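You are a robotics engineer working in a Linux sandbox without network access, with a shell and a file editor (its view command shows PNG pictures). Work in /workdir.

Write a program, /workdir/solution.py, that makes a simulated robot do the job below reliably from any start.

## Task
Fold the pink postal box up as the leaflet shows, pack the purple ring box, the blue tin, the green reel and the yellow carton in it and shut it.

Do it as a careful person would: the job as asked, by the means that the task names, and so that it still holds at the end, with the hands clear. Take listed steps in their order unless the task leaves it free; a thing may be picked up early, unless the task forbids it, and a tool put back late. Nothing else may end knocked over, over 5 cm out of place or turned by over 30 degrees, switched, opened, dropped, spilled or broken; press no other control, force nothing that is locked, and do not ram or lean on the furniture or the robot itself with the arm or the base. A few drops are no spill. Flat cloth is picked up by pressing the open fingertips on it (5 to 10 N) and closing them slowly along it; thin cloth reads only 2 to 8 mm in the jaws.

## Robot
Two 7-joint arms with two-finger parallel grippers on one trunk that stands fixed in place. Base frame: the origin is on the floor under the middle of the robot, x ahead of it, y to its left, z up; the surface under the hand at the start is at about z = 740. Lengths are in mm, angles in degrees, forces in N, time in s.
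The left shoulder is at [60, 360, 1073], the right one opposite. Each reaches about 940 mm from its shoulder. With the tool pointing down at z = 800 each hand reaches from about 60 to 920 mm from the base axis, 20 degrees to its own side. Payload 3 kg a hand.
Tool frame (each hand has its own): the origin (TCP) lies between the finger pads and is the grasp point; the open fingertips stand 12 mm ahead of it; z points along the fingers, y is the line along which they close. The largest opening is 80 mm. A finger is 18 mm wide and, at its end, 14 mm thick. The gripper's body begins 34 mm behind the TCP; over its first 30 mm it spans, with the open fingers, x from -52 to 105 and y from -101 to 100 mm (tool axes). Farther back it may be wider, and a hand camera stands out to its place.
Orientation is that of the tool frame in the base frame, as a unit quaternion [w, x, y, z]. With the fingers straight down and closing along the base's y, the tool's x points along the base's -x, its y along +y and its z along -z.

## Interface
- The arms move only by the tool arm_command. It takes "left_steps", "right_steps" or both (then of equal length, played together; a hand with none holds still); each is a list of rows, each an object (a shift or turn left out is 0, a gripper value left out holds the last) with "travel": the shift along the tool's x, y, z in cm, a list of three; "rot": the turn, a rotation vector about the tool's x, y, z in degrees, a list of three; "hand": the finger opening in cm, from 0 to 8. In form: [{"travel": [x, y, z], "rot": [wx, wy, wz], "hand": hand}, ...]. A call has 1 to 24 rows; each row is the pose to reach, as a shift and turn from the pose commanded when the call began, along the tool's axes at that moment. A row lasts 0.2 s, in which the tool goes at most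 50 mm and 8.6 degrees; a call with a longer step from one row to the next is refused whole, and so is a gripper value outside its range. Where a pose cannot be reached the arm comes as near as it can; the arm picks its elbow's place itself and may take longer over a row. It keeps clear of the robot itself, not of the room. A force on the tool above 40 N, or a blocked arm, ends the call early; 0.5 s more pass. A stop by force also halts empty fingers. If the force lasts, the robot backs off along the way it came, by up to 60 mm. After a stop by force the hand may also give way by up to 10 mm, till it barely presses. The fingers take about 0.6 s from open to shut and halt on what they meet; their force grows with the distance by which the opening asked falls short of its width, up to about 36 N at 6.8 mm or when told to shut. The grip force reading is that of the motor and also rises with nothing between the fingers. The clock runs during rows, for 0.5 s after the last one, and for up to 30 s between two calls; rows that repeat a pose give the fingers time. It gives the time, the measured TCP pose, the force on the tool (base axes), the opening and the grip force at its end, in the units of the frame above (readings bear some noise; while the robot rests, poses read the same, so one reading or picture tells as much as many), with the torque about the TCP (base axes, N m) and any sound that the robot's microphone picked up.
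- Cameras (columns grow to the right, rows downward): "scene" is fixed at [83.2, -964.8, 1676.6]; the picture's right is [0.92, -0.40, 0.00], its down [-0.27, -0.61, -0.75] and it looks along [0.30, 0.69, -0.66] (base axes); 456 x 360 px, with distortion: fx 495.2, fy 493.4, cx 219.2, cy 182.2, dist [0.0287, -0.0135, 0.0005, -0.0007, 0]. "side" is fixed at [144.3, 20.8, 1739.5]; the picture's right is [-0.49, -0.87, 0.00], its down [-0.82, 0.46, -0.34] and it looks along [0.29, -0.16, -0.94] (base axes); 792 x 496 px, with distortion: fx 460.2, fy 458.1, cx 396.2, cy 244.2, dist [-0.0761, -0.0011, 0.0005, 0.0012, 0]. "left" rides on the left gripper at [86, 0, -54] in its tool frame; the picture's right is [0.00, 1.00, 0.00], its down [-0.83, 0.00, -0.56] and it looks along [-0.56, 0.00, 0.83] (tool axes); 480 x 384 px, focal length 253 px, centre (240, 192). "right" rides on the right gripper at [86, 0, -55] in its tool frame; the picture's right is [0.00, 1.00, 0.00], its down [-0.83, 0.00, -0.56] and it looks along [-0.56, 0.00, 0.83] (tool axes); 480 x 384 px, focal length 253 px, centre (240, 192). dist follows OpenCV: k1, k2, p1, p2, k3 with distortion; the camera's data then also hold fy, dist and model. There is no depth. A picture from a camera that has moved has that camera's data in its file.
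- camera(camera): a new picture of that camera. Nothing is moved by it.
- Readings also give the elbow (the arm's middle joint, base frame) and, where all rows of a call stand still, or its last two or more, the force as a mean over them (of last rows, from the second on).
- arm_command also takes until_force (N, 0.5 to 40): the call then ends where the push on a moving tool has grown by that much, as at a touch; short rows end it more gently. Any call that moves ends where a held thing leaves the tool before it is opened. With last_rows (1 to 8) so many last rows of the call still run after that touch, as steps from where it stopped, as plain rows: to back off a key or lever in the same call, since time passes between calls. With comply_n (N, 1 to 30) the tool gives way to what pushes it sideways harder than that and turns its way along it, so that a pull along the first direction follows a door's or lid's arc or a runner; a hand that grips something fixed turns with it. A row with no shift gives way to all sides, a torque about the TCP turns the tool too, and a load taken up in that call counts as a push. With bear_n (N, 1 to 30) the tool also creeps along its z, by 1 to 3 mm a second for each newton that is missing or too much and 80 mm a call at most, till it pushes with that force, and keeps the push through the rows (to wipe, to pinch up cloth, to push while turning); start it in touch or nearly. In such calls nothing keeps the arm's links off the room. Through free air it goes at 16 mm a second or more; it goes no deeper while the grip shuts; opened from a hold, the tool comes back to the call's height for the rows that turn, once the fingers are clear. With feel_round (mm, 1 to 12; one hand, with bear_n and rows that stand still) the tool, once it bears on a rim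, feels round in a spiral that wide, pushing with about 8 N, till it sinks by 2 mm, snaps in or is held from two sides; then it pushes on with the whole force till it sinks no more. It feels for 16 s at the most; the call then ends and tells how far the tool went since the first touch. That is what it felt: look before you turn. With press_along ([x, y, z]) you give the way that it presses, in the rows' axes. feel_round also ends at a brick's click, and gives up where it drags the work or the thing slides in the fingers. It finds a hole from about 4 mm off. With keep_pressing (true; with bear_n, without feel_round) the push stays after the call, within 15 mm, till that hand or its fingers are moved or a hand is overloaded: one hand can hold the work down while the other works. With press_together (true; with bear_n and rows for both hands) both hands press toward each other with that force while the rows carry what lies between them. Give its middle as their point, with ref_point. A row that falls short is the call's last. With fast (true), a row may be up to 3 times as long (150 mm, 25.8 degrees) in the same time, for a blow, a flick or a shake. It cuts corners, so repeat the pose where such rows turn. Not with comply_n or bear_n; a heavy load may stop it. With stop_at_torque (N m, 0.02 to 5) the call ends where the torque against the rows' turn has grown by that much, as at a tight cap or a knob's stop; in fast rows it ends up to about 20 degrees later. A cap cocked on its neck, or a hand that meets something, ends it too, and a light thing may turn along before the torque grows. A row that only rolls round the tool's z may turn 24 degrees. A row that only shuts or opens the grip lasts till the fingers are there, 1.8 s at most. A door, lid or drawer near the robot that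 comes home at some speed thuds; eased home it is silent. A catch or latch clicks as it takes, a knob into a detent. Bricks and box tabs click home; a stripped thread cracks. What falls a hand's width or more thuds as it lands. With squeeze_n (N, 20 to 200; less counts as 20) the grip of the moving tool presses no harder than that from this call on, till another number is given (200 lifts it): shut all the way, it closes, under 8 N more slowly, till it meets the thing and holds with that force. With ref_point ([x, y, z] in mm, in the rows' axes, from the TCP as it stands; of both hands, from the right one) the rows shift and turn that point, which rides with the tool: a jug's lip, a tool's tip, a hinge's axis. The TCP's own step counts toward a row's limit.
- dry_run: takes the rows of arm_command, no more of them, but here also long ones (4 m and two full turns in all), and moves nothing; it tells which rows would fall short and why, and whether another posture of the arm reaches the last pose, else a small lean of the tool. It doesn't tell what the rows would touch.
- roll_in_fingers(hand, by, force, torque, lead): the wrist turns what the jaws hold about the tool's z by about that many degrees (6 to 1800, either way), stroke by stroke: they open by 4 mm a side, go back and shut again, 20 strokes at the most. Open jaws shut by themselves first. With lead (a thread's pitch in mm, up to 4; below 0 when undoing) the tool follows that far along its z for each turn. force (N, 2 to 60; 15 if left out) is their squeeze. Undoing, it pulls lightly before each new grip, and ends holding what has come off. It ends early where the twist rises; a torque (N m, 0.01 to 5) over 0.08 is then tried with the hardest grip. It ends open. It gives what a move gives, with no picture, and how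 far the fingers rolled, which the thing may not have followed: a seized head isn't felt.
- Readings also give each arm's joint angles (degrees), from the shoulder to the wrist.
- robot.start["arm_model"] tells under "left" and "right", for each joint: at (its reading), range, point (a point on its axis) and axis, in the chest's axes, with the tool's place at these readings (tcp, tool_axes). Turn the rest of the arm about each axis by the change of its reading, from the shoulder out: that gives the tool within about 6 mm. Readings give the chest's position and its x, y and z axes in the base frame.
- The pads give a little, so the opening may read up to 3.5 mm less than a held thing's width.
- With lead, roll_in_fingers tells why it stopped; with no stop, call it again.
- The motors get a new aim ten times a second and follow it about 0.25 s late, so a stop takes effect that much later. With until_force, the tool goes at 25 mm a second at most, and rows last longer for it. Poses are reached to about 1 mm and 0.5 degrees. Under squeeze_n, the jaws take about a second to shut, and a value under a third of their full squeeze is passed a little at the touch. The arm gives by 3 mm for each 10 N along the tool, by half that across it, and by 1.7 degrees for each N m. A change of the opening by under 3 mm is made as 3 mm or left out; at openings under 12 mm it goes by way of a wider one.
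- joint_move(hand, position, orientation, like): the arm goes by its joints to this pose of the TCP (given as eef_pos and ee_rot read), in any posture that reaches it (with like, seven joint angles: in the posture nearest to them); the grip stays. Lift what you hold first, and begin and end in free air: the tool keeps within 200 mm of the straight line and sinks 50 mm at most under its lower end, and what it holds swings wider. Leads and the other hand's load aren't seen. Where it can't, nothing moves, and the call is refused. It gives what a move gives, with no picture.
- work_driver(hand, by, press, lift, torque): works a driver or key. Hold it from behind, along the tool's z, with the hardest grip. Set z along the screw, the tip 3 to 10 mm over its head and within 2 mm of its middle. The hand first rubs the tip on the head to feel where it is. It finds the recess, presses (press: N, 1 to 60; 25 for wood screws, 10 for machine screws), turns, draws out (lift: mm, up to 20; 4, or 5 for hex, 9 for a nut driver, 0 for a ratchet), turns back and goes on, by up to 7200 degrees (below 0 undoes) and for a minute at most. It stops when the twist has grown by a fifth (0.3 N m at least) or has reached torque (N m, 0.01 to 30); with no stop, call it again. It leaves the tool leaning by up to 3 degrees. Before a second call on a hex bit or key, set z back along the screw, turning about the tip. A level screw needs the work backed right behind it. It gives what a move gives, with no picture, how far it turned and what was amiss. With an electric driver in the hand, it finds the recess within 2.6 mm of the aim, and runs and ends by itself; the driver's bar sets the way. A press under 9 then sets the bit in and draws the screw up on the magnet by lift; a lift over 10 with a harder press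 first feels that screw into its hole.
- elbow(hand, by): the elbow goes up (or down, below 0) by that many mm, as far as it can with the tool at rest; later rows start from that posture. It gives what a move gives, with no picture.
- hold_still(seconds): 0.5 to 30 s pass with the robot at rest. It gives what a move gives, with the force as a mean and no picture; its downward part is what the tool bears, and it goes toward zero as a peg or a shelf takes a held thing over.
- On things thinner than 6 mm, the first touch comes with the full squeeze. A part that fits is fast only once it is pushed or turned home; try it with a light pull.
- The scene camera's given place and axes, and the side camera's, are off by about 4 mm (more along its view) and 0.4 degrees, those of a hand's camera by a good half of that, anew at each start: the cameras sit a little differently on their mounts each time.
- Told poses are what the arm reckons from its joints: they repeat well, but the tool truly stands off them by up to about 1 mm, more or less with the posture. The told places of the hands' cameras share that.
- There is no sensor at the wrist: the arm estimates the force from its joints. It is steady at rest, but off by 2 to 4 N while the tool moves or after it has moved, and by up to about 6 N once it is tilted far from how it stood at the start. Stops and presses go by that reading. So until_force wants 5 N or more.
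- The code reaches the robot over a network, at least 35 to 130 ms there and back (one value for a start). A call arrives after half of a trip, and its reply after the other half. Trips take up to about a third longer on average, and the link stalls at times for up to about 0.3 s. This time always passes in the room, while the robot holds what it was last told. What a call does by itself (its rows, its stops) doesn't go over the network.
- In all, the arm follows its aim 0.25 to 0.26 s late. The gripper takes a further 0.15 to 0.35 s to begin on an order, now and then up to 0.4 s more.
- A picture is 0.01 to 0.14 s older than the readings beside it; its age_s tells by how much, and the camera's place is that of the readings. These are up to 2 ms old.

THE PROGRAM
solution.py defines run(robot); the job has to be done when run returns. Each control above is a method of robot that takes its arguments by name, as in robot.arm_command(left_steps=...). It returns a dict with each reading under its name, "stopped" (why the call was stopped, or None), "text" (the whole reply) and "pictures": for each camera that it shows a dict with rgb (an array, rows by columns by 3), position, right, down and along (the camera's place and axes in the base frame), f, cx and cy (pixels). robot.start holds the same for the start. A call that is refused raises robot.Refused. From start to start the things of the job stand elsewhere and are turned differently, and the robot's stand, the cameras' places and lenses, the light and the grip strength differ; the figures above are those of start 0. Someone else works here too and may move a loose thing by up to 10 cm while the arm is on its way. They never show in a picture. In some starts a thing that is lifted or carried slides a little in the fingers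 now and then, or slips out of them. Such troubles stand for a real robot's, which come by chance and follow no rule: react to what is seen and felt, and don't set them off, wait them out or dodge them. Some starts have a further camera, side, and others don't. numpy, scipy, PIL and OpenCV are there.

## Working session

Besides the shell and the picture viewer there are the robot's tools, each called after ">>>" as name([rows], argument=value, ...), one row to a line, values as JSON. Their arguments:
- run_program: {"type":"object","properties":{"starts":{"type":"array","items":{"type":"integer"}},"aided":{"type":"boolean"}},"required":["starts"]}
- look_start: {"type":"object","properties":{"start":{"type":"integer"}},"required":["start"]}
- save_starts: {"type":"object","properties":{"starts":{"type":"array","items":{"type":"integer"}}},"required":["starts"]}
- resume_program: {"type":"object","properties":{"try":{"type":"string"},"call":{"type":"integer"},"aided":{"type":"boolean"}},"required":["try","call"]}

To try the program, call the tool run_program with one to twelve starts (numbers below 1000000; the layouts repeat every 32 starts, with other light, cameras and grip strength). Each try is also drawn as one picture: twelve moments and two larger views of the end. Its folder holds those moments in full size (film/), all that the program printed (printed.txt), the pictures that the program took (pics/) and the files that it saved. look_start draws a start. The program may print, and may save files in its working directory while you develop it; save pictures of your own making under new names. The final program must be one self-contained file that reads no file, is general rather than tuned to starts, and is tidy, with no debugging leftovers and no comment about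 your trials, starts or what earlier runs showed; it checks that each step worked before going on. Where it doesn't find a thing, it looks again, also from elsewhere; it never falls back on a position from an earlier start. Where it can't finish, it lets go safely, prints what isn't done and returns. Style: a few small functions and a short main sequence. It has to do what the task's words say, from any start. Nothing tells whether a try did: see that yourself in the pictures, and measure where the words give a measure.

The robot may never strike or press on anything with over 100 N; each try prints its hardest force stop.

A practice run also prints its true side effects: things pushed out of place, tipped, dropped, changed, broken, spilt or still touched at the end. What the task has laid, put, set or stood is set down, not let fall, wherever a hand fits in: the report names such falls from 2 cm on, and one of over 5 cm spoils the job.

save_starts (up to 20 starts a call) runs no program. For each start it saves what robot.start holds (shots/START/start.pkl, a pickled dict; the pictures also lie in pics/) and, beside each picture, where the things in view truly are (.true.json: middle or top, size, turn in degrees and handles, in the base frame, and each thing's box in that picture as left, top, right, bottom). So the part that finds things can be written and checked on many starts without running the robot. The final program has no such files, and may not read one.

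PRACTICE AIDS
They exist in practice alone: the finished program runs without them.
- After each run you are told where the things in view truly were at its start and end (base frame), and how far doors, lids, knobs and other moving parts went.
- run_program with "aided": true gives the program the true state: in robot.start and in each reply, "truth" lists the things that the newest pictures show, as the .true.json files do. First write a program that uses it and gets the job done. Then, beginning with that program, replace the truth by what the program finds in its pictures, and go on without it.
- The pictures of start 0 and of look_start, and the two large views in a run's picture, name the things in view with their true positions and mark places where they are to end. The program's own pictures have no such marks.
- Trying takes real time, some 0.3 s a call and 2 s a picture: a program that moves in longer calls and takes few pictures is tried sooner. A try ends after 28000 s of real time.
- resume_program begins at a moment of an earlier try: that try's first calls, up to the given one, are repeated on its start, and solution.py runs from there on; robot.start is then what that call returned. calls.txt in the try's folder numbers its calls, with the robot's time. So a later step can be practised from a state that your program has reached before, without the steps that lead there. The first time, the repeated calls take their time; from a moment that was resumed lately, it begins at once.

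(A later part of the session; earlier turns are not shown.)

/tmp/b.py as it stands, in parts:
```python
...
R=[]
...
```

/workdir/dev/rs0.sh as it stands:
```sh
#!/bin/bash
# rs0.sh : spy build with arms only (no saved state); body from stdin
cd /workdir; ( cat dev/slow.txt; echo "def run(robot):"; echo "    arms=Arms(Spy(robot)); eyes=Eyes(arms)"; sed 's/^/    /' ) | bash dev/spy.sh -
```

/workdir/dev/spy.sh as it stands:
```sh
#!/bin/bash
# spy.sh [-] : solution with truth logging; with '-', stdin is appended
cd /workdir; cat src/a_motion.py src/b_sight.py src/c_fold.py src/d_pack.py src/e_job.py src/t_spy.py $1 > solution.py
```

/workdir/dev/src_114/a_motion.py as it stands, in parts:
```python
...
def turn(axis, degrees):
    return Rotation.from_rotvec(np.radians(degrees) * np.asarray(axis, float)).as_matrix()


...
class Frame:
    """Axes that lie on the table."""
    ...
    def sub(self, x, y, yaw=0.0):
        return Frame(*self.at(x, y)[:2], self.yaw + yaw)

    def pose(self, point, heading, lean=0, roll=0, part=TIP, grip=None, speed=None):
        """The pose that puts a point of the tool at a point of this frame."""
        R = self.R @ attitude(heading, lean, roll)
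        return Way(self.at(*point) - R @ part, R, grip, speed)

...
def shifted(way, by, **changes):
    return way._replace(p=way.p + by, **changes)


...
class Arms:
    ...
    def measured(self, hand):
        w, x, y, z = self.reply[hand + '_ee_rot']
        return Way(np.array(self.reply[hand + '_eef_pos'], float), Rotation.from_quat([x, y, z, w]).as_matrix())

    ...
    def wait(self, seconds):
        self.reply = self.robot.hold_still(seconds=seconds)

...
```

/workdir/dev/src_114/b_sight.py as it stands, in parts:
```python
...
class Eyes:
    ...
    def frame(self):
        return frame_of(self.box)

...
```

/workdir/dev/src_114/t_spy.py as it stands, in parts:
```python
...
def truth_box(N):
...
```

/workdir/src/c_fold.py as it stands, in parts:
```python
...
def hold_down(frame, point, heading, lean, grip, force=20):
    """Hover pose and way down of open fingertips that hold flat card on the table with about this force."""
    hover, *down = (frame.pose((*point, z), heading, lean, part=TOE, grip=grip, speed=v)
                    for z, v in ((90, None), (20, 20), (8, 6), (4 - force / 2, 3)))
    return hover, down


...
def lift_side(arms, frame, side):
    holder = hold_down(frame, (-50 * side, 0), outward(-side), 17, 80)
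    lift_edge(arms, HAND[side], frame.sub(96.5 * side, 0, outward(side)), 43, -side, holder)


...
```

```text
truly, at the start (base frame, mm): pink postal box middle [526.0, -56.0, 741.0], turned -91.0 degrees; purple ring box middle [663.0, 149.0, 755.0], turned -1.0 degrees; pink postal box inside top [528.0, -56.0, 743.0], turned -91.0 degrees; blue tin middle [442.0, 159.0, 751.0], turned -95.0 degrees; green reel middle [584.0, -327.0, 750.0], turned 133.0 degrees; yellow carton middle [425.0, -323.0, 751.0], turned -119.0 degrees; pink postal box right side middle [524.0, -174.0, 741.0], turned to 0.0 degrees (shut 90.0, open 0.0); pink postal box right front ear middle [434.0, -172.0, 741.0], turned to -0.0 degrees (shut 90.0, open 0.0); pink postal box right back ear middle [611.0, -175.0, 741.0], turned to 0.0 degrees (shut 90.0, open 0.0); pink postal box right lid wing middle [698.0, -167.0, 741.0], turned to 0.0 degrees (shut 90.0, open 0.0); pink postal box left back ear middle [616.0, 61.0, 741.0], turned to 0.0 degrees (shut 90.0, open 0.0); pink postal box left side middle [529.0, 63.0, 741.0], turned to 0.0 degrees (shut 90.0, open 0.0); pink postal box front wall middle [438.0, -54.0, 741.0], turned to -0.0 degrees (shut 90.0, open 0.0); pink postal box back wall middle [614.0, -57.0, 741.0], turned to -0.0 degrees (shut 90.0, open 0.0); pink postal box left lid wing middle [702.0, 49.0, 741.0], turned to 0.0 degrees (shut 90.0, open 0.0); pink postal box wall top middle [413.0, -53.0, 741.0], turned to -0.0 degrees (shut 90.0, open 0.0)
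truly, at the end (base frame, mm): pink postal box middle [530.0, -78.0, 742.0], turned -88.0 degrees; purple ring box middle [653.0, 345.0, 755.0], turned 0.0 degrees; pink postal box inside top [532.0, -78.0, 743.0], turned -88.0 degrees; blue tin middle [451.0, 346.0, 751.0], turned -79.0 degrees; green reel middle [598.0, -424.0, 750.0], turned 120.0 degrees; yellow carton middle [448.0, -425.0, 751.0], turned -90.0 degrees; pink postal box left side middle [526.0, 40.0, 742.0], turned to 1.1 degrees (shut 90.0, open 0.0); pink postal box right side middle [535.0, -197.0, 742.0], turned to 1.1 degrees (shut 90.0, open 0.0); pink postal box left back ear middle [613.0, 43.0, 742.0], turned to -0.1 degrees (shut 90.0, open 0.0); pink postal box left front ear middle [435.0, 36.0, 742.0], turned to -0.0 degrees (shut 90.0, open 0.0); pink postal box right front ear middle [444.0, -200.0, 742.0], turned to 0.0 degrees (shut 90.0, open 0.0); pink postal box right back ear middle [622.0, -193.0, 742.0], turned to 0.0 degrees (shut 90.0, open 0.0); pink postal box front wall middle [442.0, -82.0, 742.0], turned to 0.3 degrees (shut 90.0, open 0.0); pink postal box left lid wing middle [700.0, 36.0, 742.0], turned to 0.0 degrees (shut 90.0, open 0.0); pink postal box back wall middle [618.0, -75.0, 742.0], turned to 0.0 degrees (shut 90.0, open 0.0); pink postal box wall top middle [417.0, -83.0, 742.0], turned to -0.0 degrees (shut 90.0, open 0.0)
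truly, parts that move: pink postal box right side turns from 90 (shut) to 0 (open) degrees: 0 at the start, 0 to 2 on the way, 1.1 at the end; pink postal box right front ear turns from 90 (shut) to 0 (open) degrees: -0 at the start, -0 to -0 on the way, 0 at the end; pink postal box right back ear turns from 90 (shut) to 0 (open) degrees: 0 at the start, 0 to 0 on the way, 0 at the end; pink postal box right lid wing turns from 90 (shut) to 0 (open) degrees: 0 at the start, 0 to 0.4 on the way, 0.4 at the end; pink postal box left back ear turns from 90 (shut) to 0 (open) degrees: 0 at the start, -0.1 to 0 on the way, -0.1 at the end; pink postal box left side turns from 90 (shut) to 0 (open) degrees: 0 at the start, 0 to 9.8 on the way, 1.1 at the end; pink postal box front wall turns from 90 (shut) to 0 (open) degrees: -0 at the start, -0 to 0.3 on the way, 0.3 at the end; pink postal box back wall turns from 90 (shut) to 0 (open) degrees: -0 at the start, -0 to 0.6 on the way, 0 at the end
Drawing back: stopped in row 8 (right hand): the force on the tool passed its limit at 40 N (the readings are from after the stop); the commanded pose is now the measured one
Not done: fold the sides, fold the ears, roll the front wall, fold the back wall, fold the flap, fold the wings, pack the things, shut the lid (it is not right after 4 tries).

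start 1017: the program ran to its end; ended at 1080 s after 412 calls; force stops 0; side effects: none; picture: runs/122_start1017/film.png
truly, at the start (base frame, mm): pink postal box middle [665.0, 10.0, 741.0], turned 24.0 degrees; purple ring box middle [687.0, 357.0, 755.0], turned -50.0 degrees; pink postal box inside top [664.0, 12.0, 743.0], turned 24.0 degrees; blue tin middle [819.0, 317.0, 751.0], turned -77.0 degrees; green reel middle [673.0, -314.0, 750.0], turned 41.0 degrees; yellow carton middle [827.0, -201.0, 751.0], turned 63.0 degrees; pink postal box lid flap middle [564.0, 239.0, 741.0], turned to 0.0 degrees (shut 90.0, open 0.0); pink postal box left front ear middle [594.0, -120.0, 741.0], turned to -0.0 degrees (shut 90.0, open 0.0); pink postal box left lid wing middle [496.0, 126.0, 741.0], turned to 0.0 degrees (shut 90.0, open 0.0); pink postal box lid middle [596.0, 167.0, 741.0], turned to -0.0 degrees (shut 90.0, open 0.0); pink postal box left side middle [557.0, -37.0, 741.0], turned to 0.0 degrees (shut 90.0, open 0.0); pink postal box inner wall middle [721.0, -115.0, 741.0], turned to 0.0 degrees (shut 90.0, open 0.0); pink postal box wall top middle [711.0, -93.0, 741.0], turned to -0.0 degrees (shut 90.0, open 0.0); pink postal box front wall middle [701.0, -70.0, 741.0], turned to -0.0 degrees (shut 90.0, open 0.0); pink postal box right lid wing middle [693.0, 213.0, 741.0], turned to 0.0 degrees (shut 90.0, open 0.0); pink postal box left back ear middle [522.0, 43.0, 741.0], turned to 0.0 degrees (shut 90.0, open 0.0)
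truly, at the end (base frame, mm): pink postal box middle [617.0, -40.0, 741.0], turned 0.0 degrees; purple ring box middle [582.0, -8.0, 758.0], turned 90.0 degrees; pink postal box inside top [617.0, -39.0, 743.0], turned 0.0 degrees; blue tin middle [582.0, -61.0, 754.0], turned 35.0 degrees; yellow carton middle [653.0, -59.0, 754.0], turned 180.0 degrees; pink postal box wall top middle [617.0, -104.0, 785.0], turned to 89.1 degrees (shut 90.0, open 0.0); pink postal box left front ear middle [547.0, -104.0, 763.0], turned to 89.5 degrees (shut 90.0, open 0.0); pink postal box left back ear middle [545.0, 23.0, 763.0], turned to 89.3 degrees (shut 90.0, open 0.0); pink postal box front wall middle [617.0, -107.0, 763.0], turned to 89.3 degrees (shut 90.0, open 0.0); pink postal box back wall middle [617.0, 27.0, 763.0], turned to 87.1 degrees (shut 90.0, open 0.0); pink postal box inner wall middle [617.0, -100.0, 764.0], turned to 90.0 degrees (shut 90.0, open 0.0); pink postal box lid flap middle [617.0, -96.0, 765.0], turned to 85.7 degrees (shut 90.0, open 0.0); pink postal box lid middle [617.0, -33.0, 783.0], turned to 93.8 degrees (shut 90.0, open 0.0); pink postal box left lid wing middle [526.0, -36.0, 767.0], turned to 93.3 degrees (shut 90.0, open 0.0); pink postal box right front ear middle [686.0, -104.0, 763.0], turned to 89.5 degrees (shut 90.0, open 0.0); pink postal box right back ear middle [689.0, 23.0, 763.0], turned to 89.3 degrees (shut 90.0, open 0.0)
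truly, parts that move: pink postal box lid flap turns from 90 (shut) to 0 (open) degrees: 0 at the start, 0 to 117 on the way, 85.7 at the end; pink postal box left front ear turns from 90 (shut) to 0 (open) degrees: -0 at the start, -0 to 153.5 on the way, 89.5 at the end; pink postal box left lid wing turns from 90 (shut) to 0 (open) degrees: 0 at the start, 0 to 167.6 on the way, 93.3 at the end; pink postal box lid turns from 90 (shut) to 0 (open) degrees: -0 at the start, -0.2 to 93.8 on the way, 93.8 at the end; pink postal box left side turns from 90 (shut) to 0 (open) degrees: 0 at the start, 0 to 133.3 on the way, 89.6 at the end; pink postal box inner wall turns from 90 (shut) to 0 (open) degrees: 0 at the start, 0 to 109.1 on the way, 90 at the end; pink postal box wall top turns from 90 (shut) to 0 (open) degrees: -0 at the start, -0 to 89.6 on the way, 89.1 at the end; pink postal box front wall turns from 90 (shut) to 0 (open) degrees: -0 at the start, -0 to 91.7 on the way, 89.3 at the end
The box is folded, packed and shut.
```

```bash
cd /workdir; cp solution.py dev/solution_122.py; sed -n 60,123p runs/122_start1016/calls.txt | awk '{printf "%s:%s:%s  ", $1,$2,substr($4,1,3)}' | fold -w 200; ls runs/122_start1016/pics | tail -24 | tr '\n' ' '
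```

```text
60:116.4:joi  61:120.6:arm  62:120.6:cam  63:120.7:cam  64:122.3:arm  65:123.8:joi  66:133.0:arm  67:134.6:arm  68:136.7:arm  69:138.1:arm  70:142.5:arm  71:142.6:cam  72:142.6:cam  73:149.5:arm  74:1
49.6:cam  75:149.7:cam  76:155.1:arm  77:155.8:arm  78:155.9:cam  79:156.0:cam  80:159.8:arm  81:159.9:cam  82:160.0:cam  83:169.6:arm  84:171.6:arm  85:174.4:arm  86:176.4:arm  87:177.3:arm  88:178.7
:arm  89:179.7:arm  90:181.1:arm  91:185.2:arm  92:185.3:cam  93:185.4:cam  94:194.1:arm  95:196.0:arm  96:198.8:arm  97:204.2:arm  98:209.6:arm  99:212.3:arm  100:213.9:arm  101:218.1:arm  102:218.1:
cam  103:218.2:cam  104:227.1:arm  105:229.1:arm  106:231.8:arm  107:237.2:arm  108:242.6:arm  109:245.4:arm  110:246.9:arm  111:251.1:arm  112:251.2:cam  113:251.3:cam  114:260.1:arm  115:262.1:arm  
116:264.9:arm  117:270.3:arm  118:275.6:arm  119:278.4:arm  120:280.0:arm  121:284.1:arm  122:284.2:cam  123:284.3:cam  099_left.json 099_left.png 100_right.json 100_right.png 102_left.json 102_left.png 103_right.json 103_right.png 115_left.json 115_left.png 116_right.json 116_right.png 127_left.json 127_left.png 128_right.json 128_right.png 139_left.json 139_left.png 140_right.json 140_right.png 151_left.json 151_left.png 152_right.json 152_right.png 
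```

View /workdir/runs/122_start1016/film.png

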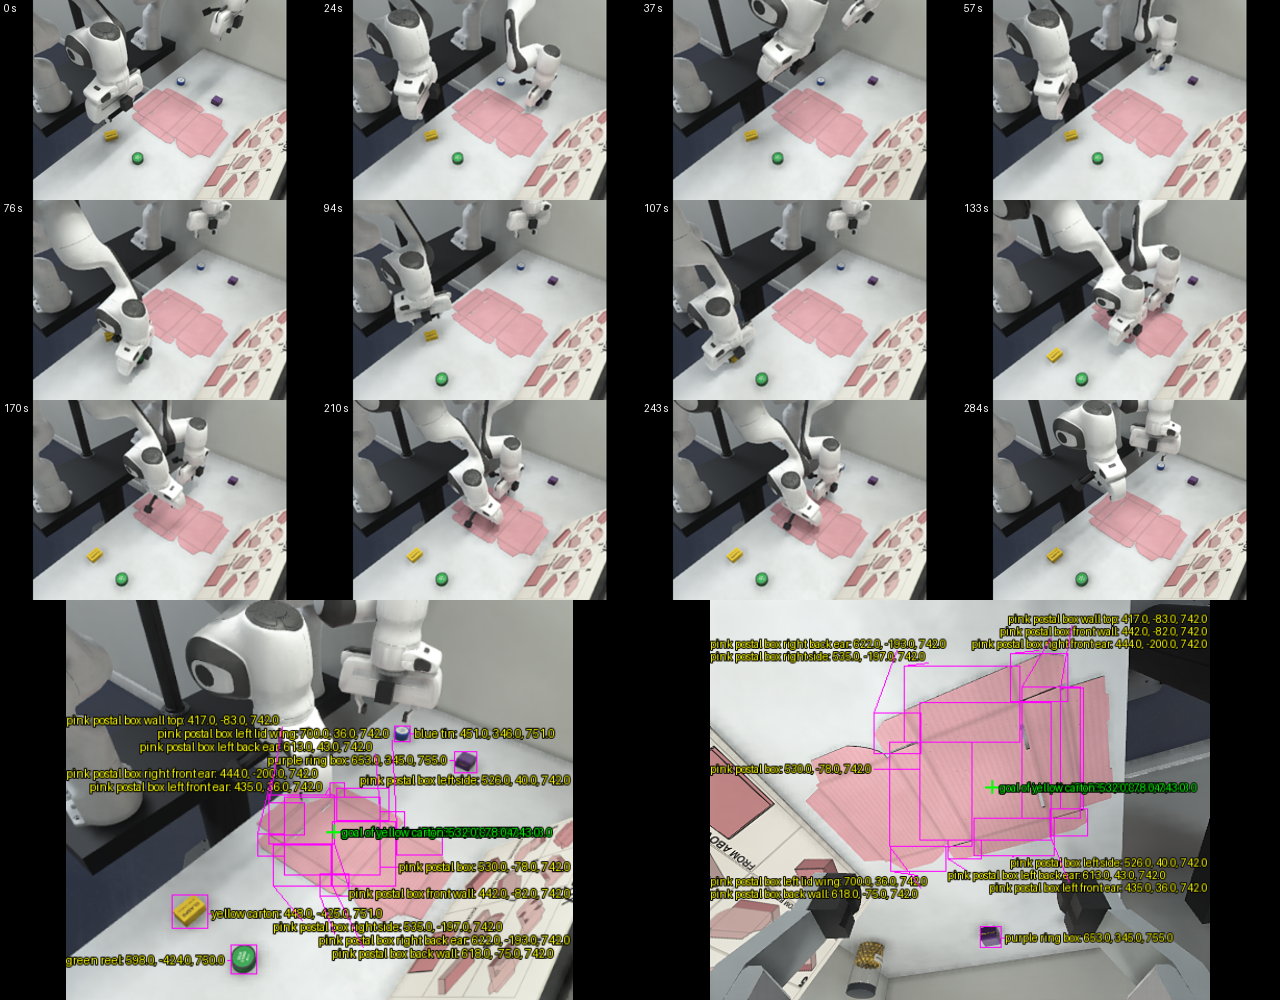

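```bash
cd /workdir && cat > dev/side0.txt <<'E'
f0=Frame(0,0,0); h=f0.sub(-96.5,0,180).pose((49.5,0,90),90,0,-3,(0,-14,12))
m=arms.measured('left'); Rz=m.R@h.R.T; yaw=np.degrees(np.arctan2(Rz[1,0],Rz[0,0]))
o=m.p-turn(Z,yaw)@(h.p-f0.origin); frame=Frame(o[0],o[1],yaw); print(o,yaw)
def show(tag,cam=True):
    r=arms.reply
    if cam: arms.robot.camera(camera='right'); arms.robot.camera(camera='left')
    t=truth_box(T)
    loc=lambda h:' '.join('%.1f'%v for v in (np.array(r[h+'_eef_pos'])-frame.origin)@frame.R)
    F=lambda h:' '.join('%d'%round(v) for v in np.array(r[h+'_force'])@frame.R)
    print(tag,'R',loc('right'),'F',F('right'),'| L',loc('left'),'F',F('left'),'|',[round(float(t[k]),1) for k in ('x','y','yaw','left side') if k in t],'j3',r['left_joint angles'][2],r['right_joint angles'][2],'j6',r['left_joint angles'][5],r['right_joint angles'][5])
show('start')
E
( cat dev/side0.txt; cat <<'E'
mv=arms.move
def move(left=(),right=(),**o):
    lists = {h: w for h, w in (('left', left), ('right', right)) if len(w)}
    rows=arms.rows([{h: w[min(i, len(w) - 1)] for h, w in lists.items()} for i in range(max(len(left), len(right)))])
    for i in range(0,len(rows),5):
        try: mv(**{h:[r[h] for r in rows[i:i+5]] for h in lists},**o)
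        finally: show('%d/%d'%(min(i+5,len(rows)),len(rows)))
arms.move=move; arms.travel=lambda **k:None
try: lift_side(arms,frame,-1)
except Trouble as t: print(t)
E
) | bash dev/rs0.sh
```

```text
(no output)
```

>>> resume_program(try="122_start1016", call=94, aided=true)

```text
start 1016: the program ran to its end; ended at 224 s after 56 calls; force stops 1, the hardest at 40 N; side effects: none; picture: runs/123_start1016/film.png
truly, at the start (base frame, mm): pink postal box middle [526.0, -56.0, 741.0], turned -91.0 degrees; purple ring box middle [663.0, 149.0, 755.0], turned -1.0 degrees; pink postal box inside top [528.0, -56.0, 743.0], turned -91.0 degrees; blue tin middle [442.0, 159.0, 751.0], turned -95.0 degrees; green reel middle [584.0, -327.0, 750.0], turned 133.0 degrees; yellow carton middle [425.0, -323.0, 751.0], turned -119.0 degrees; pink postal box right side middle [524.0, -174.0, 741.0], turned to 0.0 degrees (shut 90.0, open 0.0); pink postal box right front ear middle [434.0, -172.0, 741.0], turned to -0.0 degrees (shut 90.0, open 0.0); pink postal box right back ear middle [611.0, -175.0, 741.0], turned to 0.0 degrees (shut 90.0, open 0.0); pink postal box right lid wing middle [698.0, -167.0, 741.0], turned to 0.0 degrees (shut 90.0, open 0.0); pink postal box left back ear middle [616.0, 61.0, 741.0], turned to 0.0 degrees (shut 90.0, open 0.0); pink postal box left side middle [529.0, 63.0, 741.0], turned to 0.0 degrees (shut 90.0, open 0.0); pink postal box front wall middle [438.0, -54.0, 741.0], turned to -0.0 degrees (shut 90.0, open 0.0); pink postal box back wall middle [614.0, -57.0, 741.0], turned to -0.0 degrees (shut 90.0, open 0.0); pink postal box left lid wing middle [702.0, 49.0, 741.0], turned to 0.0 degrees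 (shut 90.0, open 0.0); pink postal box wall top middle [413.0, -53.0, 741.0], turned to -0.0 degrees (shut 90.0, open 0.0)
truly, at the end (base frame, mm): pink postal box middle [524.0, -48.0, 742.0], turned -89.0 degrees; purple ring box middle [653.0, 345.0, 755.0], turned 0.0 degrees; pink postal box inside top [526.0, -48.0, 743.0], turned -89.0 degrees; blue tin middle [451.0, 346.0, 751.0], turned -79.0 degrees; green reel middle [598.0, -424.0, 750.0], turned 120.0 degrees; yellow carton middle [448.0, -425.0, 751.0], turned -90.0 degrees; pink postal box left side middle [523.0, 68.0, 750.0], turned to 23.8 degrees (shut 90.0, open 0.0); pink postal box right side middle [525.0, -166.0, 742.0], turned to 0.0 degrees (shut 90.0, open 0.0); pink postal box left front ear middle [433.0, 67.0, 750.0], turned to 0.0 degrees (shut 90.0, open 0.0); pink postal box left back ear middle [611.0, 69.0, 750.0], turned to 0.0 degrees (shut 90.0, open 0.0); pink postal box front wall middle [436.0, -49.0, 742.0], turned to 0.0 degrees (shut 90.0, open 0.0); pink postal box back wall middle [613.0, -47.0, 741.0], turned to -0.0 degrees (shut 90.0, open 0.0); pink postal box right back ear middle [613.0, -165.0, 742.0], turned to 0.0 degrees (shut 90.0, open 0.0); pink postal box right front ear middle [435.0, -167.0, 742.0], turned to 0.0 degrees (shut 90.0, open 0.0); pink postal box wall top middle [411.0, -49.0, 742.0], turned to -0.0 degrees (shut 90.0, open 0.0); pink postal box inner wall middle [387.0, -49.0, 742.0], turned to -0.0 degrees (shut 90.0, open 0.0)
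truly, parts that move: pink postal box right side turns from 90 (shut) to 0 (open) degrees: 0 at the start, 0 to 0 on the way, 0 at the end; pink postal box right front ear turns from 90 (shut) to 0 (open) degrees: -0 at the start, -0 to -0 on the way, 0 at the end; pink postal box right back ear turns from 90 (shut) to 0 (open) degrees: 0 at the start, 0 to 0 on the way, 0 at the end; pink postal box right lid wing turns from 90 (shut) to 0 (open) degrees: 0 at the start, 0 to 0 on the way, 0 at the end; pink postal box left back ear turns from 90 (shut) to 0 (open) degrees: 0 at the start, 0 to 0 on the way, 0 at the end; pink postal box left side turns from 90 (shut) to 0 (open) degrees: 0 at the start, 0 to 46.8 on the way, 23.8 at the end; pink postal box front wall turns from 90 (shut) to 0 (open) degrees: -0 at the start, -0 to -0 on the way, 0 at the end; pink postal box back wall turns from 90 (shut) to 0 (open) degrees: -0 at the start, -0 to -0 on the way, -0 at the end
[523.  -46.4 740.2] -89.31606428307857
start R 45.5 1.6 112.7 F 0 1 0 | L -159.4 -0.0 102.9 F 1 0 0 | [523.6, -46.6, -89.7, 0.0] j3 10.9 3.1 j6 31.5 24.9
5/7 R 44.8 -0.2 34.6 F 0 1 0 | L -130.7 0.1 39.8 F 0 0 -1 | [523.6, -46.6, -89.7, 0.0] j3 4.4 8.4 j6 39.1 16.2
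7/7 R 44.9 -0.0 34.6 F 1 0 0 | L -130.6 0.2 39.7 F 0 0 -1 | [523.6, -46.6, -89.7, 0.0] j3 4.4 8.3 j6 39.1 16.3
5/11 R 44.6 -0.2 28.4 F 0 -1 0 | L -159.9 0.3 24.6 F 2 0 0 | [523.6, -46.6, -89.7, 0.0] j3 8.3 8.8 j6 23.5 15.7
10/11 R 44.9 0.7 16.8 F 1 -5 14 | L -160.1 0.1 13.1 F 1 0 2 | [524.0, -46.4, -89.5, 0.0] j3 7.6 9.6 j6 22.3 14.4
11/11 R 44.9 0.7 16.7 F 2 -6 19 | L -160.1 0.0 13.1 F 0 0 5 | [524.0, -46.4, -89.5, 0.0] j3 7.6 9.5 j6 22.2 14.5
5/59 R 44.9 0.8 16.7 F 2 -6 19 | L -152.8 0.1 12.9 F -12 0 6 | [524.0, -46.4, -89.5, 0.0] j3 7.5 9.5 j6 23.0 14.5
10/59 R 46.0 1.1 16.8 F 4 -5 21 | L -151.0 0.1 18.3 F -7 2 -2 | [524.2, -47.8, -89.3, 7.1] j3 7.7 9.3 j6 23.8 14.6
15/59 R 46.1 1.2 16.8 F 4 -4 20 | L -148.4 0.2 24.8 F -8 0 -4 | [524.8, -48.2, -89.3, 13.6] j3 4.6 9.3 j6 30.6 14.6
20/59 R 46.1 1.2 16.8 F 5 -4 21 | L -144.8 -0.1 33.2 F -8 2 -2 | [524.8, -48.2, -89.3, 25.1] j3 3.9 9.3 j6 34.5 14.6
25/59 R 46.2 1.3 16.8 F 5 -4 21 | L -139.8 0.1 41.7 F -9 3 1 | [524.8, -48.2, -89.3, 38.3] j3 4.3 9.3 j6 35.5 14.6
30/59 R 46.2 1.3 16.8 F 5 -4 21 | L -163.4 -0.2 42.8 F 2 1 0 | [524.8, -48.2, -89.3, 14.8] j3 3.6 9.3 j6 33.4 14.6
35/59 R 46.1 1.4 16.8 F 5 -4 20 | L -161.8 -0.3 14.9 F 1 0 1 | [524.8, -48.2, -89.3, 14.8] j3 7.4 9.3 j6 22.4 14.6
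40/59 R 46.1 1.4 16.8 F 5 -4 20 | L -151.0 -0.6 14.2 F -3 0 -1 | [524.8, -48.2, -89.3, 16.0] j3 7.5 9.3 j6 23.0 14.6
45/59 R 46.1 1.5 16.8 F 4 -3 20 | L -146.1 -0.4 23.5 F -5 0 -1 | [524.8, -48.2, -89.3, 29.5] j3 8.0 9.3 j6 24.4 14.6
50/59 R 46.1 1.6 16.8 F 5 -3 20 | L -139.0 -0.2 33.8 F -4 0 -1 | [525.0, -48.2, -89.3, 46.8] j3 8.6 9.3 j6 25.8 14.6
55/59 R 46.1 1.6 16.8 F 4 -3 20 | L -147.6 -0.4 40.0 F 2 0 0 | [525.0, -48.2, -89.3, 23.8] j3 8.7 9.3 j6 25.5 14.6
59/59 R 46.2 1.8 17.1 F 5 -2 20 | L -163.4 -0.5 92.4 F 1 0 -1 | [525.0, -48.2, -89.3, 23.8] j3 10.9 9.4 j6 30.5 14.5
5/5 R 44.6 -0.5 104.1 F 0 0 -1 | L -163.3 0.1 91.9 F 0 -1 -1 | [524.4, -48.4, -89.7, 23.8] j3 10.9 5.7 j6 30.6 23.2
```

```bash
cd /workdir && cat > dev/full.txt <<'E'
mv=arms.move
def move(**o):
    try: mv(**o)
    finally: show(''); print('   ',np.round(arms.reply['left_joint angles']),np.round(arms.reply['right_joint angles']))
arms.move=move; arms.travel=lambda **k:None
E
( cat dev/side0.txt dev/full.txt; cat <<'E'
try: lift_side(arms,frame,-1)
except Trouble as t: print(t)
E
) | bash dev/rs0.sh
```

```text
(no output)
```

>>> resume_program(try="122_start1016", call=94, aided=true)

```text
start 1016: the program ran to its end; ended at 215 s after 16 calls; force stops 0; side effects: none; picture: runs/124_start1016/film.png
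truly, at the start (base frame, mm): pink postal box middle [526.0, -56.0, 741.0], turned -91.0 degrees; purple ring box middle [663.0, 149.0, 755.0], turned -1.0 degrees; pink postal box inside top [528.0, -56.0, 743.0], turned -91.0 degrees; blue tin middle [442.0, 159.0, 751.0], turned -95.0 degrees; green reel middle [584.0, -327.0, 750.0], turned 133.0 degrees; yellow carton middle [425.0, -323.0, 751.0], turned -119.0 degrees; pink postal box right side middle [524.0, -174.0, 741.0], turned to 0.0 degrees (shut 90.0, open 0.0); pink postal box right front ear middle [434.0, -172.0, 741.0], turned to -0.0 degrees (shut 90.0, open 0.0); pink postal box right back ear middle [611.0, -175.0, 741.0], turned to 0.0 degrees (shut 90.0, open 0.0); pink postal box right lid wing middle [698.0, -167.0, 741.0], turned to 0.0 degrees (shut 90.0, open 0.0); pink postal box left back ear middle [616.0, 61.0, 741.0], turned to 0.0 degrees (shut 90.0, open 0.0); pink postal box left side middle [529.0, 63.0, 741.0], turned to 0.0 degrees (shut 90.0, open 0.0); pink postal box front wall middle [438.0, -54.0, 741.0], turned to -0.0 degrees (shut 90.0, open 0.0); pink postal box back wall middle [614.0, -57.0, 741.0], turned to -0.0 degrees (shut 90.0, open 0.0); pink postal box left lid wing middle [702.0, 49.0, 741.0], turned to 0.0 degrees (shut 90.0, open 0.0); pink postal box wall top middle [413.0, -53.0, 741.0], turned to -0.0 degrees (shut 90.0, open 0.0)
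truly, at the end (base frame, mm): pink postal box middle [525.0, -48.0, 742.0], turned -90.0 degrees; purple ring box middle [653.0, 345.0, 755.0], turned 0.0 degrees; pink postal box inside top [527.0, -48.0, 743.0], turned -90.0 degrees; blue tin middle [451.0, 346.0, 751.0], turned -79.0 degrees; green reel middle [598.0, -424.0, 750.0], turned 120.0 degrees; yellow carton middle [448.0, -425.0, 751.0], turned -90.0 degrees; pink postal box left side middle [524.0, 69.0, 750.0], turned to 22.7 degrees (shut 90.0, open 0.0); pink postal box right side middle [526.0, -166.0, 742.0], turned to 0.0 degrees (shut 90.0, open 0.0); pink postal box left front ear middle [434.0, 68.0, 750.0], turned to 0.0 degrees (shut 90.0, open 0.0); pink postal box left back ear middle [612.0, 69.0, 750.0], turned to 0.0 degrees (shut 90.0, open 0.0); pink postal box front wall middle [437.0, -49.0, 742.0], turned to 0.0 degrees (shut 90.0, open 0.0); pink postal box back wall middle [613.0, -47.0, 742.0], turned to -0.0 degrees (shut 90.0, open 0.0); pink postal box right front ear middle [436.0, -167.0, 742.0], turned to 0.0 degrees (shut 90.0, open 0.0); pink postal box right back ear middle [614.0, -165.0, 742.0], turned to 0.0 degrees (shut 90.0, open 0.0); pink postal box wall top middle [412.0, -49.0, 742.0], turned to -0.0 degrees (shut 90.0, open 0.0); pink postal box inner wall middle [388.0, -49.0, 742.0], turned to -0.0 degrees (shut 90.0, open 0.0)
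truly, parts that move: pink postal box right side turns from 90 (shut) to 0 (open) degrees: 0 at the start, 0 to 0 on the way, 0 at the end; pink postal box right front ear turns from 90 (shut) to 0 (open) degrees: -0 at the start, -0 to -0 on the way, 0 at the end; pink postal box right back ear turns from 90 (shut) to 0 (open) degrees: 0 at the start, 0 to 0 on the way, 0 at the end; pink postal box right lid wing turns from 90 (shut) to 0 (open) degrees: 0 at the start, 0 to 0 on the way, 0 at the end; pink postal box left back ear turns from 90 (shut) to 0 (open) degrees: 0 at the start, 0 to 0 on the way, 0 at the end; pink postal box left side turns from 90 (shut) to 0 (open) degrees: 0 at the start, 0 to 37.7 on the way, 22.7 at the end; pink postal box front wall turns from 90 (shut) to 0 (open) degrees: -0 at the start, -0 to -0 on the way, 0 at the end; pink postal box back wall turns from 90 (shut) to 0 (open) degrees: -0 at the start, -0 to -0 on the way, -0 at the end
[523.  -46.4 740.2] -89.31606428307857
start R 45.5 1.6 112.7 F 0 1 0 | L -159.4 -0.0 102.9 F 1 0 0 | [523.6, -46.6, -89.7, 0.0] j3 10.9 3.1 j6 31.5 24.9
 R 44.9 0.2 34.3 F 0 1 0 | L -130.6 0.3 39.7 F 0 0 -1 | [523.6, -46.6, -89.7, 0.0] j3 4.4 8.3 j6 39.1 16.3
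    [ 28.  32.   4. 121. -24.  39.  53.] [  22.   30.    8.  130.   41.   16. -100.]
 R 44.9 0.5 17.1 F 1 -8 22 | L -160.1 0.0 13.2 F 0 -1 6 | [524.4, -46.4, -89.7, 0.0] j3 7.7 9.6 j6 22.4 14.4
    [ 19.  32.   8. 128. -19.  22.  44.] [  21.   33.   10.  129.   42.   14. -102.]
 R 46.4 1.8 17.0 F 3 -3 20 | L -163.5 -0.6 92.3 F 1 -1 -2 | [525.4, -48.2, -89.5, 22.7] j3 10.8 9.4 j6 30.6 14.5
    [ 17.  20.  11. 132. -13.  31.  39.] [  21.   33.    9.  129.   41.   14. -102.]
 R 44.9 0.1 104.4 F 0 0 -1 | L -163.4 -0.1 91.9 F 1 -1 -1 | [525.0, -47.6, -89.5, 22.7] j3 10.8 5.4 j6 30.7 23.4
    [ 17.  20.  11. 132. -13.  31.  39.] [ 24.  19.   5. 133.  34.  23. -93.]
```

```bash
cd /workdir && cat > solution.py <<'E'
def run(robot):
    print(robot.start['text'])
    for t in robot.start.get('truth') or []:
        if 'side' in t['name'] or t['name'].endswith('box'): print(t['name'], t.get('centre'), t.get('now'), t.get('tilt'))
    robot.camera(camera='scene')
E
```

```text
(no output)
```

>>> resume_program(try="122_start1016", call=86, aided=true)

```text
start 1016: the program ran to its end; ended at 176 s after 1 calls; force stops 1, the hardest at 40 N; side effects: postal is still touched; picture: runs/125_start1016/film.png
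truly, at the start (base frame, mm): pink postal box middle [526.0, -56.0, 741.0], turned -91.0 degrees; purple ring box middle [663.0, 149.0, 755.0], turned -1.0 degrees; pink postal box inside top [528.0, -56.0, 743.0], turned -91.0 degrees; blue tin middle [442.0, 159.0, 751.0], turned -95.0 degrees; green reel middle [584.0, -327.0, 750.0], turned 133.0 degrees; yellow carton middle [425.0, -323.0, 751.0], turned -119.0 degrees; pink postal box right side middle [524.0, -174.0, 741.0], turned to 0.0 degrees (shut 90.0, open 0.0); pink postal box right front ear middle [434.0, -172.0, 741.0], turned to -0.0 degrees (shut 90.0, open 0.0); pink postal box right back ear middle [611.0, -175.0, 741.0], turned to 0.0 degrees (shut 90.0, open 0.0); pink postal box right lid wing middle [698.0, -167.0, 741.0], turned to 0.0 degrees (shut 90.0, open 0.0); pink postal box left back ear middle [616.0, 61.0, 741.0], turned to 0.0 degrees (shut 90.0, open 0.0); pink postal box left side middle [529.0, 63.0, 741.0], turned to 0.0 degrees (shut 90.0, open 0.0); pink postal box front wall middle [438.0, -54.0, 741.0], turned to -0.0 degrees (shut 90.0, open 0.0); pink postal box back wall middle [614.0, -57.0, 741.0], turned to -0.0 degrees (shut 90.0, open 0.0); pink postal box left lid wing middle [702.0, 49.0, 741.0], turned to 0.0 degrees (shut 90.0, open 0.0); pink postal box wall top middle [413.0, -53.0, 741.0], turned to -0.0 degrees (shut 90.0, open 0.0)
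truly, at the end (base frame, mm): pink postal box middle [524.0, -47.0, 741.0], turned -90.0 degrees; purple ring box middle [653.0, 345.0, 755.0], turned 0.0 degrees; pink postal box inside top [525.0, -47.0, 743.0], turned -90.0 degrees; blue tin middle [451.0, 346.0, 751.0], turned -79.0 degrees; green reel middle [598.0, -424.0, 750.0], turned 120.0 degrees; yellow carton middle [448.0, -425.0, 751.0], turned -90.0 degrees; pink postal box left side middle [523.0, 72.0, 742.0], turned to 0.0 degrees (shut 90.0, open 0.0); pink postal box right side middle [524.0, -165.0, 742.0], turned to 0.0 degrees (shut 90.0, open 0.0); pink postal box left front ear middle [433.0, 71.0, 742.0], turned to 0.0 degrees (shut 90.0, open 0.0); pink postal box left back ear middle [611.0, 72.0, 742.0], turned to 0.0 degrees (shut 90.0, open 0.0); pink postal box front wall middle [435.0, -47.0, 742.0], turned to 0.0 degrees (shut 90.0, open 0.0); pink postal box back wall middle [612.0, -46.0, 742.0], turned to 0.0 degrees (shut 90.0, open 0.0); pink postal box right back ear middle [612.0, -164.0, 742.0], turned to 0.0 degrees (shut 90.0, open 0.0); pink postal box right front ear middle [434.0, -165.0, 742.0], turned to 0.0 degrees (shut 90.0, open 0.0); pink postal box wall top middle [410.0, -47.0, 742.0], turned to -0.0 degrees (shut 90.0, open 0.0); pink postal box inner wall middle [386.0, -47.0, 742.0], turned to -0.0 degrees (shut 90.0, open 0.0)
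truly, parts that move: pink postal box right side turns from 90 (shut) to 0 (open) degrees: 0 at the start, 0 to 0 on the way, 0 at the end; pink postal box right front ear turns from 90 (shut) to 0 (open) degrees: -0 at the start, -0 to -0 on the way, 0 at the end; pink postal box right back ear turns from 90 (shut) to 0 (open) degrees: 0 at the start, 0 to 0 on the way, 0 at the end; pink postal box right lid wing turns from 90 (shut) to 0 (open) degrees: 0 at the start, 0 to 0 on the way, 0 at the end; pink postal box left back ear turns from 90 (shut) to 0 (open) degrees: 0 at the start, 0 to 0 on the way, 0 at the end; pink postal box left side turns from 90 (shut) to 0 (open) degrees: 0 at the start, 0 to 0 on the way, 0 at the end; pink postal box front wall turns from 90 (shut) to 0 (open) degrees: -0 at the start, -0 to -0 on the way, 0 at the end; pink postal box back wall turns from 90 (shut) to 0 (open) degrees: -0 at the start, -0 to -0 on the way, 0 at the end
time: 176.4
left_eef_pos: [520.1, 107.2, 753.0]
left_ee_rot: [-0.001, -0.009, 1.0, 0.026]
left_force: [-1.1, 0.8, 0.3]
left_wrist_torque: [-0.15, 0.05, 0.04]
left_opening: 0.0
left_gripper_force: 0.0
left_joint angles: [20.7, 32.4, 6.8, 128.1, -16.9, 22.1, 43.3]
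left_elbow: [280.0, 267.1, 1296.0]
right_eef_pos: [523.2, -90.2, 757.4]
right_ee_rot: [-0.102, 0.705, -0.695, -0.103]
right_force: [-0.8, -1.0, 1.7]
right_wrist_torque: [0.11, 0.11, 0.19]
right_opening: 80.0
right_gripper_force: 0.2
right_joint angles: [22.4, 32.4, 8.8, 128.9, 42.9, 14.7, -102.6]
right_elbow: [275.0, -257.9, 1295.9]
left joints allow a turn about the tool's z of: [280.0, -100.0]
chest position: [-0.1, 0.2, 1073.0]
chest axes: [[1.0, 0.0, 0.0], [0.0, 1.0, 0.0], [0.0, 0.0, 1.0]]
stops so far: 1, the hardest at 40 N
stopped in row 8 (right hand): the force on the tool passed its limit at 40 N (the readings are from after the stop); the commanded pose is now the measured one
pink postal box [524.0, -47.0, 741.0] None 0
purple ring box [653.0, 345.0, 755.0] None 0
pink postal box inside None None None
pink postal box left side [523.0, 72.0, 742.0] 0.0 None
pink postal box right side [524.0, -165.0, 742.0] 0.0 None
```

```bash
cd /workdir && ( cat dev/side0.txt; cat <<'E'
hover,down=hold_down(frame,(50,0),0,17,80)
arms.move(right=down); show('pressing',False)
a=arms.aim['left']
arms.move(left=[shifted(a,-Z*70)])
print(arms.move(left=[shifted(a,-Z*100,speed=3)],until_force=8),arms.reply['stopped']); show('touch',False)
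arms.wait(1); show('later',False)
arms.move(left=[a],right=[hover._replace(speed=20)]); show('up',False); print((hover.p-frame.origin)@frame.R)
E
) | bash dev/rs0.sh
```

```text
(no output)
```

>>> resume_program(try="122_start1016", call=83, aided=true)

```text
start 1016: the program ran to its end; ended at 179 s after 7 calls; force stops 0; side effects: none; picture: runs/126_start1016/film.png
truly, at the start (base frame, mm): pink postal box middle [526.0, -56.0, 741.0], turned -91.0 degrees; purple ring box middle [663.0, 149.0, 755.0], turned -1.0 degrees; pink postal box inside top [528.0, -56.0, 743.0], turned -91.0 degrees; blue tin middle [442.0, 159.0, 751.0], turned -95.0 degrees; green reel middle [584.0, -327.0, 750.0], turned 133.0 degrees; yellow carton middle [425.0, -323.0, 751.0], turned -119.0 degrees; pink postal box right side middle [524.0, -174.0, 741.0], turned to 0.0 degrees (shut 90.0, open 0.0); pink postal box right front ear middle [434.0, -172.0, 741.0], turned to -0.0 degrees (shut 90.0, open 0.0); pink postal box right back ear middle [611.0, -175.0, 741.0], turned to 0.0 degrees (shut 90.0, open 0.0); pink postal box right lid wing middle [698.0, -167.0, 741.0], turned to 0.0 degrees (shut 90.0, open 0.0); pink postal box left back ear middle [616.0, 61.0, 741.0], turned to 0.0 degrees (shut 90.0, open 0.0); pink postal box left side middle [529.0, 63.0, 741.0], turned to 0.0 degrees (shut 90.0, open 0.0); pink postal box front wall middle [438.0, -54.0, 741.0], turned to -0.0 degrees (shut 90.0, open 0.0); pink postal box back wall middle [614.0, -57.0, 741.0], turned to -0.0 degrees (shut 90.0, open 0.0); pink postal box left lid wing middle [702.0, 49.0, 741.0], turned to 0.0 degrees (shut 90.0, open 0.0); pink postal box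 wall top middle [413.0, -53.0, 741.0], turned to -0.0 degrees (shut 90.0, open 0.0)
truly, at the end (base frame, mm): pink postal box middle [523.0, -44.0, 742.0], turned -90.0 degrees; purple ring box middle [653.0, 345.0, 755.0], turned 0.0 degrees; pink postal box inside top [525.0, -44.0, 743.0], turned -90.0 degrees; blue tin middle [451.0, 346.0, 751.0], turned -79.0 degrees; green reel middle [598.0, -424.0, 750.0], turned 120.0 degrees; yellow carton middle [448.0, -425.0, 751.0], turned -90.0 degrees; pink postal box left side middle [522.0, 74.0, 742.0], turned to 0.0 degrees (shut 90.0, open 0.0); pink postal box right side middle [523.0, -162.0, 742.0], turned to 0.0 degrees (shut 90.0, open 0.0); pink postal box left front ear middle [432.0, 74.0, 742.0], turned to 0.0 degrees (shut 90.0, open 0.0); pink postal box left back ear middle [610.0, 74.0, 742.0], turned to 0.0 degrees (shut 90.0, open 0.0); pink postal box front wall middle [435.0, -44.0, 742.0], turned to 0.0 degrees (shut 90.0, open 0.0); pink postal box back wall middle [611.0, -44.0, 742.0], turned to 0.0 degrees (shut 90.0, open 0.0); pink postal box right back ear middle [611.0, -162.0, 742.0], turned to 0.0 degrees (shut 90.0, open 0.0); pink postal box right front ear middle [433.0, -162.0, 742.0], turned to 0.0 degrees (shut 90.0, open 0.0); pink postal box wall top middle [410.0, -44.0, 742.0], turned to -0.0 degrees (shut 90.0, open 0.0); pink postal box inner wall middle [385.0, -44.0, 742.0], turned to -0.0 degrees (shut 90.0, open 0.0)
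truly, parts that move: pink postal box right side turns from 90 (shut) to 0 (open) degrees: 0 at the start, 0 to 0 on the way, 0 at the end; pink postal box right front ear turns from 90 (shut) to 0 (open) degrees: -0 at the start, -0 to -0 on the way, 0 at the end; pink postal box right back ear turns from 90 (shut) to 0 (open) degrees: 0 at the start, 0 to 0 on the way, 0 at the end; pink postal box right lid wing turns from 90 (shut) to 0 (open) degrees: 0 at the start, 0 to 0 on the way, 0 at the end; pink postal box left back ear turns from 90 (shut) to 0 (open) degrees: 0 at the start, 0 to 0 on the way, 0 at the end; pink postal box left side turns from 90 (shut) to 0 (open) degrees: 0 at the start, 0 to 0 on the way, 0 at the end; pink postal box front wall turns from 90 (shut) to 0 (open) degrees: -0 at the start, -0 to -0 on the way, 0 at the end; pink postal box back wall turns from 90 (shut) to 0 (open) degrees: -0 at the start, -0 to -0 on the way, 0 at the end
[522.  -44.1 740.4] -89.42743378604297
start R 44.4 0.2 104.2 F -1 -1 0 | L -159.4 0.0 103.1 F 1 0 0 | [522.4, -43.8, -89.8, -0.0] j3 9.6 4.2 j6 31.0 23.3
pressing R 44.7 -0.5 17.0 F 2 -7 23 | L -159.8 -0.8 103.1 F 1 0 -1 | [522.6, -43.8, -89.8, 0.0] j3 9.6 9.1 j6 30.9 14.4
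True stopped in row 9 (left hand): the force on the tool changed by as much as was asked; the commanded pose now lies on the row's line, as far along as the tool got
touch R 45.0 -0.4 17.4 F 1 -1 4 | L -159.4 -1.1 13.0 F 0 0 0 | [522.6, -44.2, -89.8, 0.0] j3 5.6 9.2 j6 20.8 14.4
later R 44.8 -0.4 17.4 F 1 0 1 | L -160.2 -0.4 13.0 F 0 0 0 | [522.6, -43.8, -89.8, 0.0] j3 5.6 9.3 j6 20.8 14.4
up R 44.5 -0.1 112.1 F 0 1 -1 | L -159.8 0.1 102.3 F 0 0 -2 | [522.6, -43.8, -89.8, 0.0] j3 9.4 4.2 j6 30.9 24.2
[ 44.9  -0.  104.1]
```

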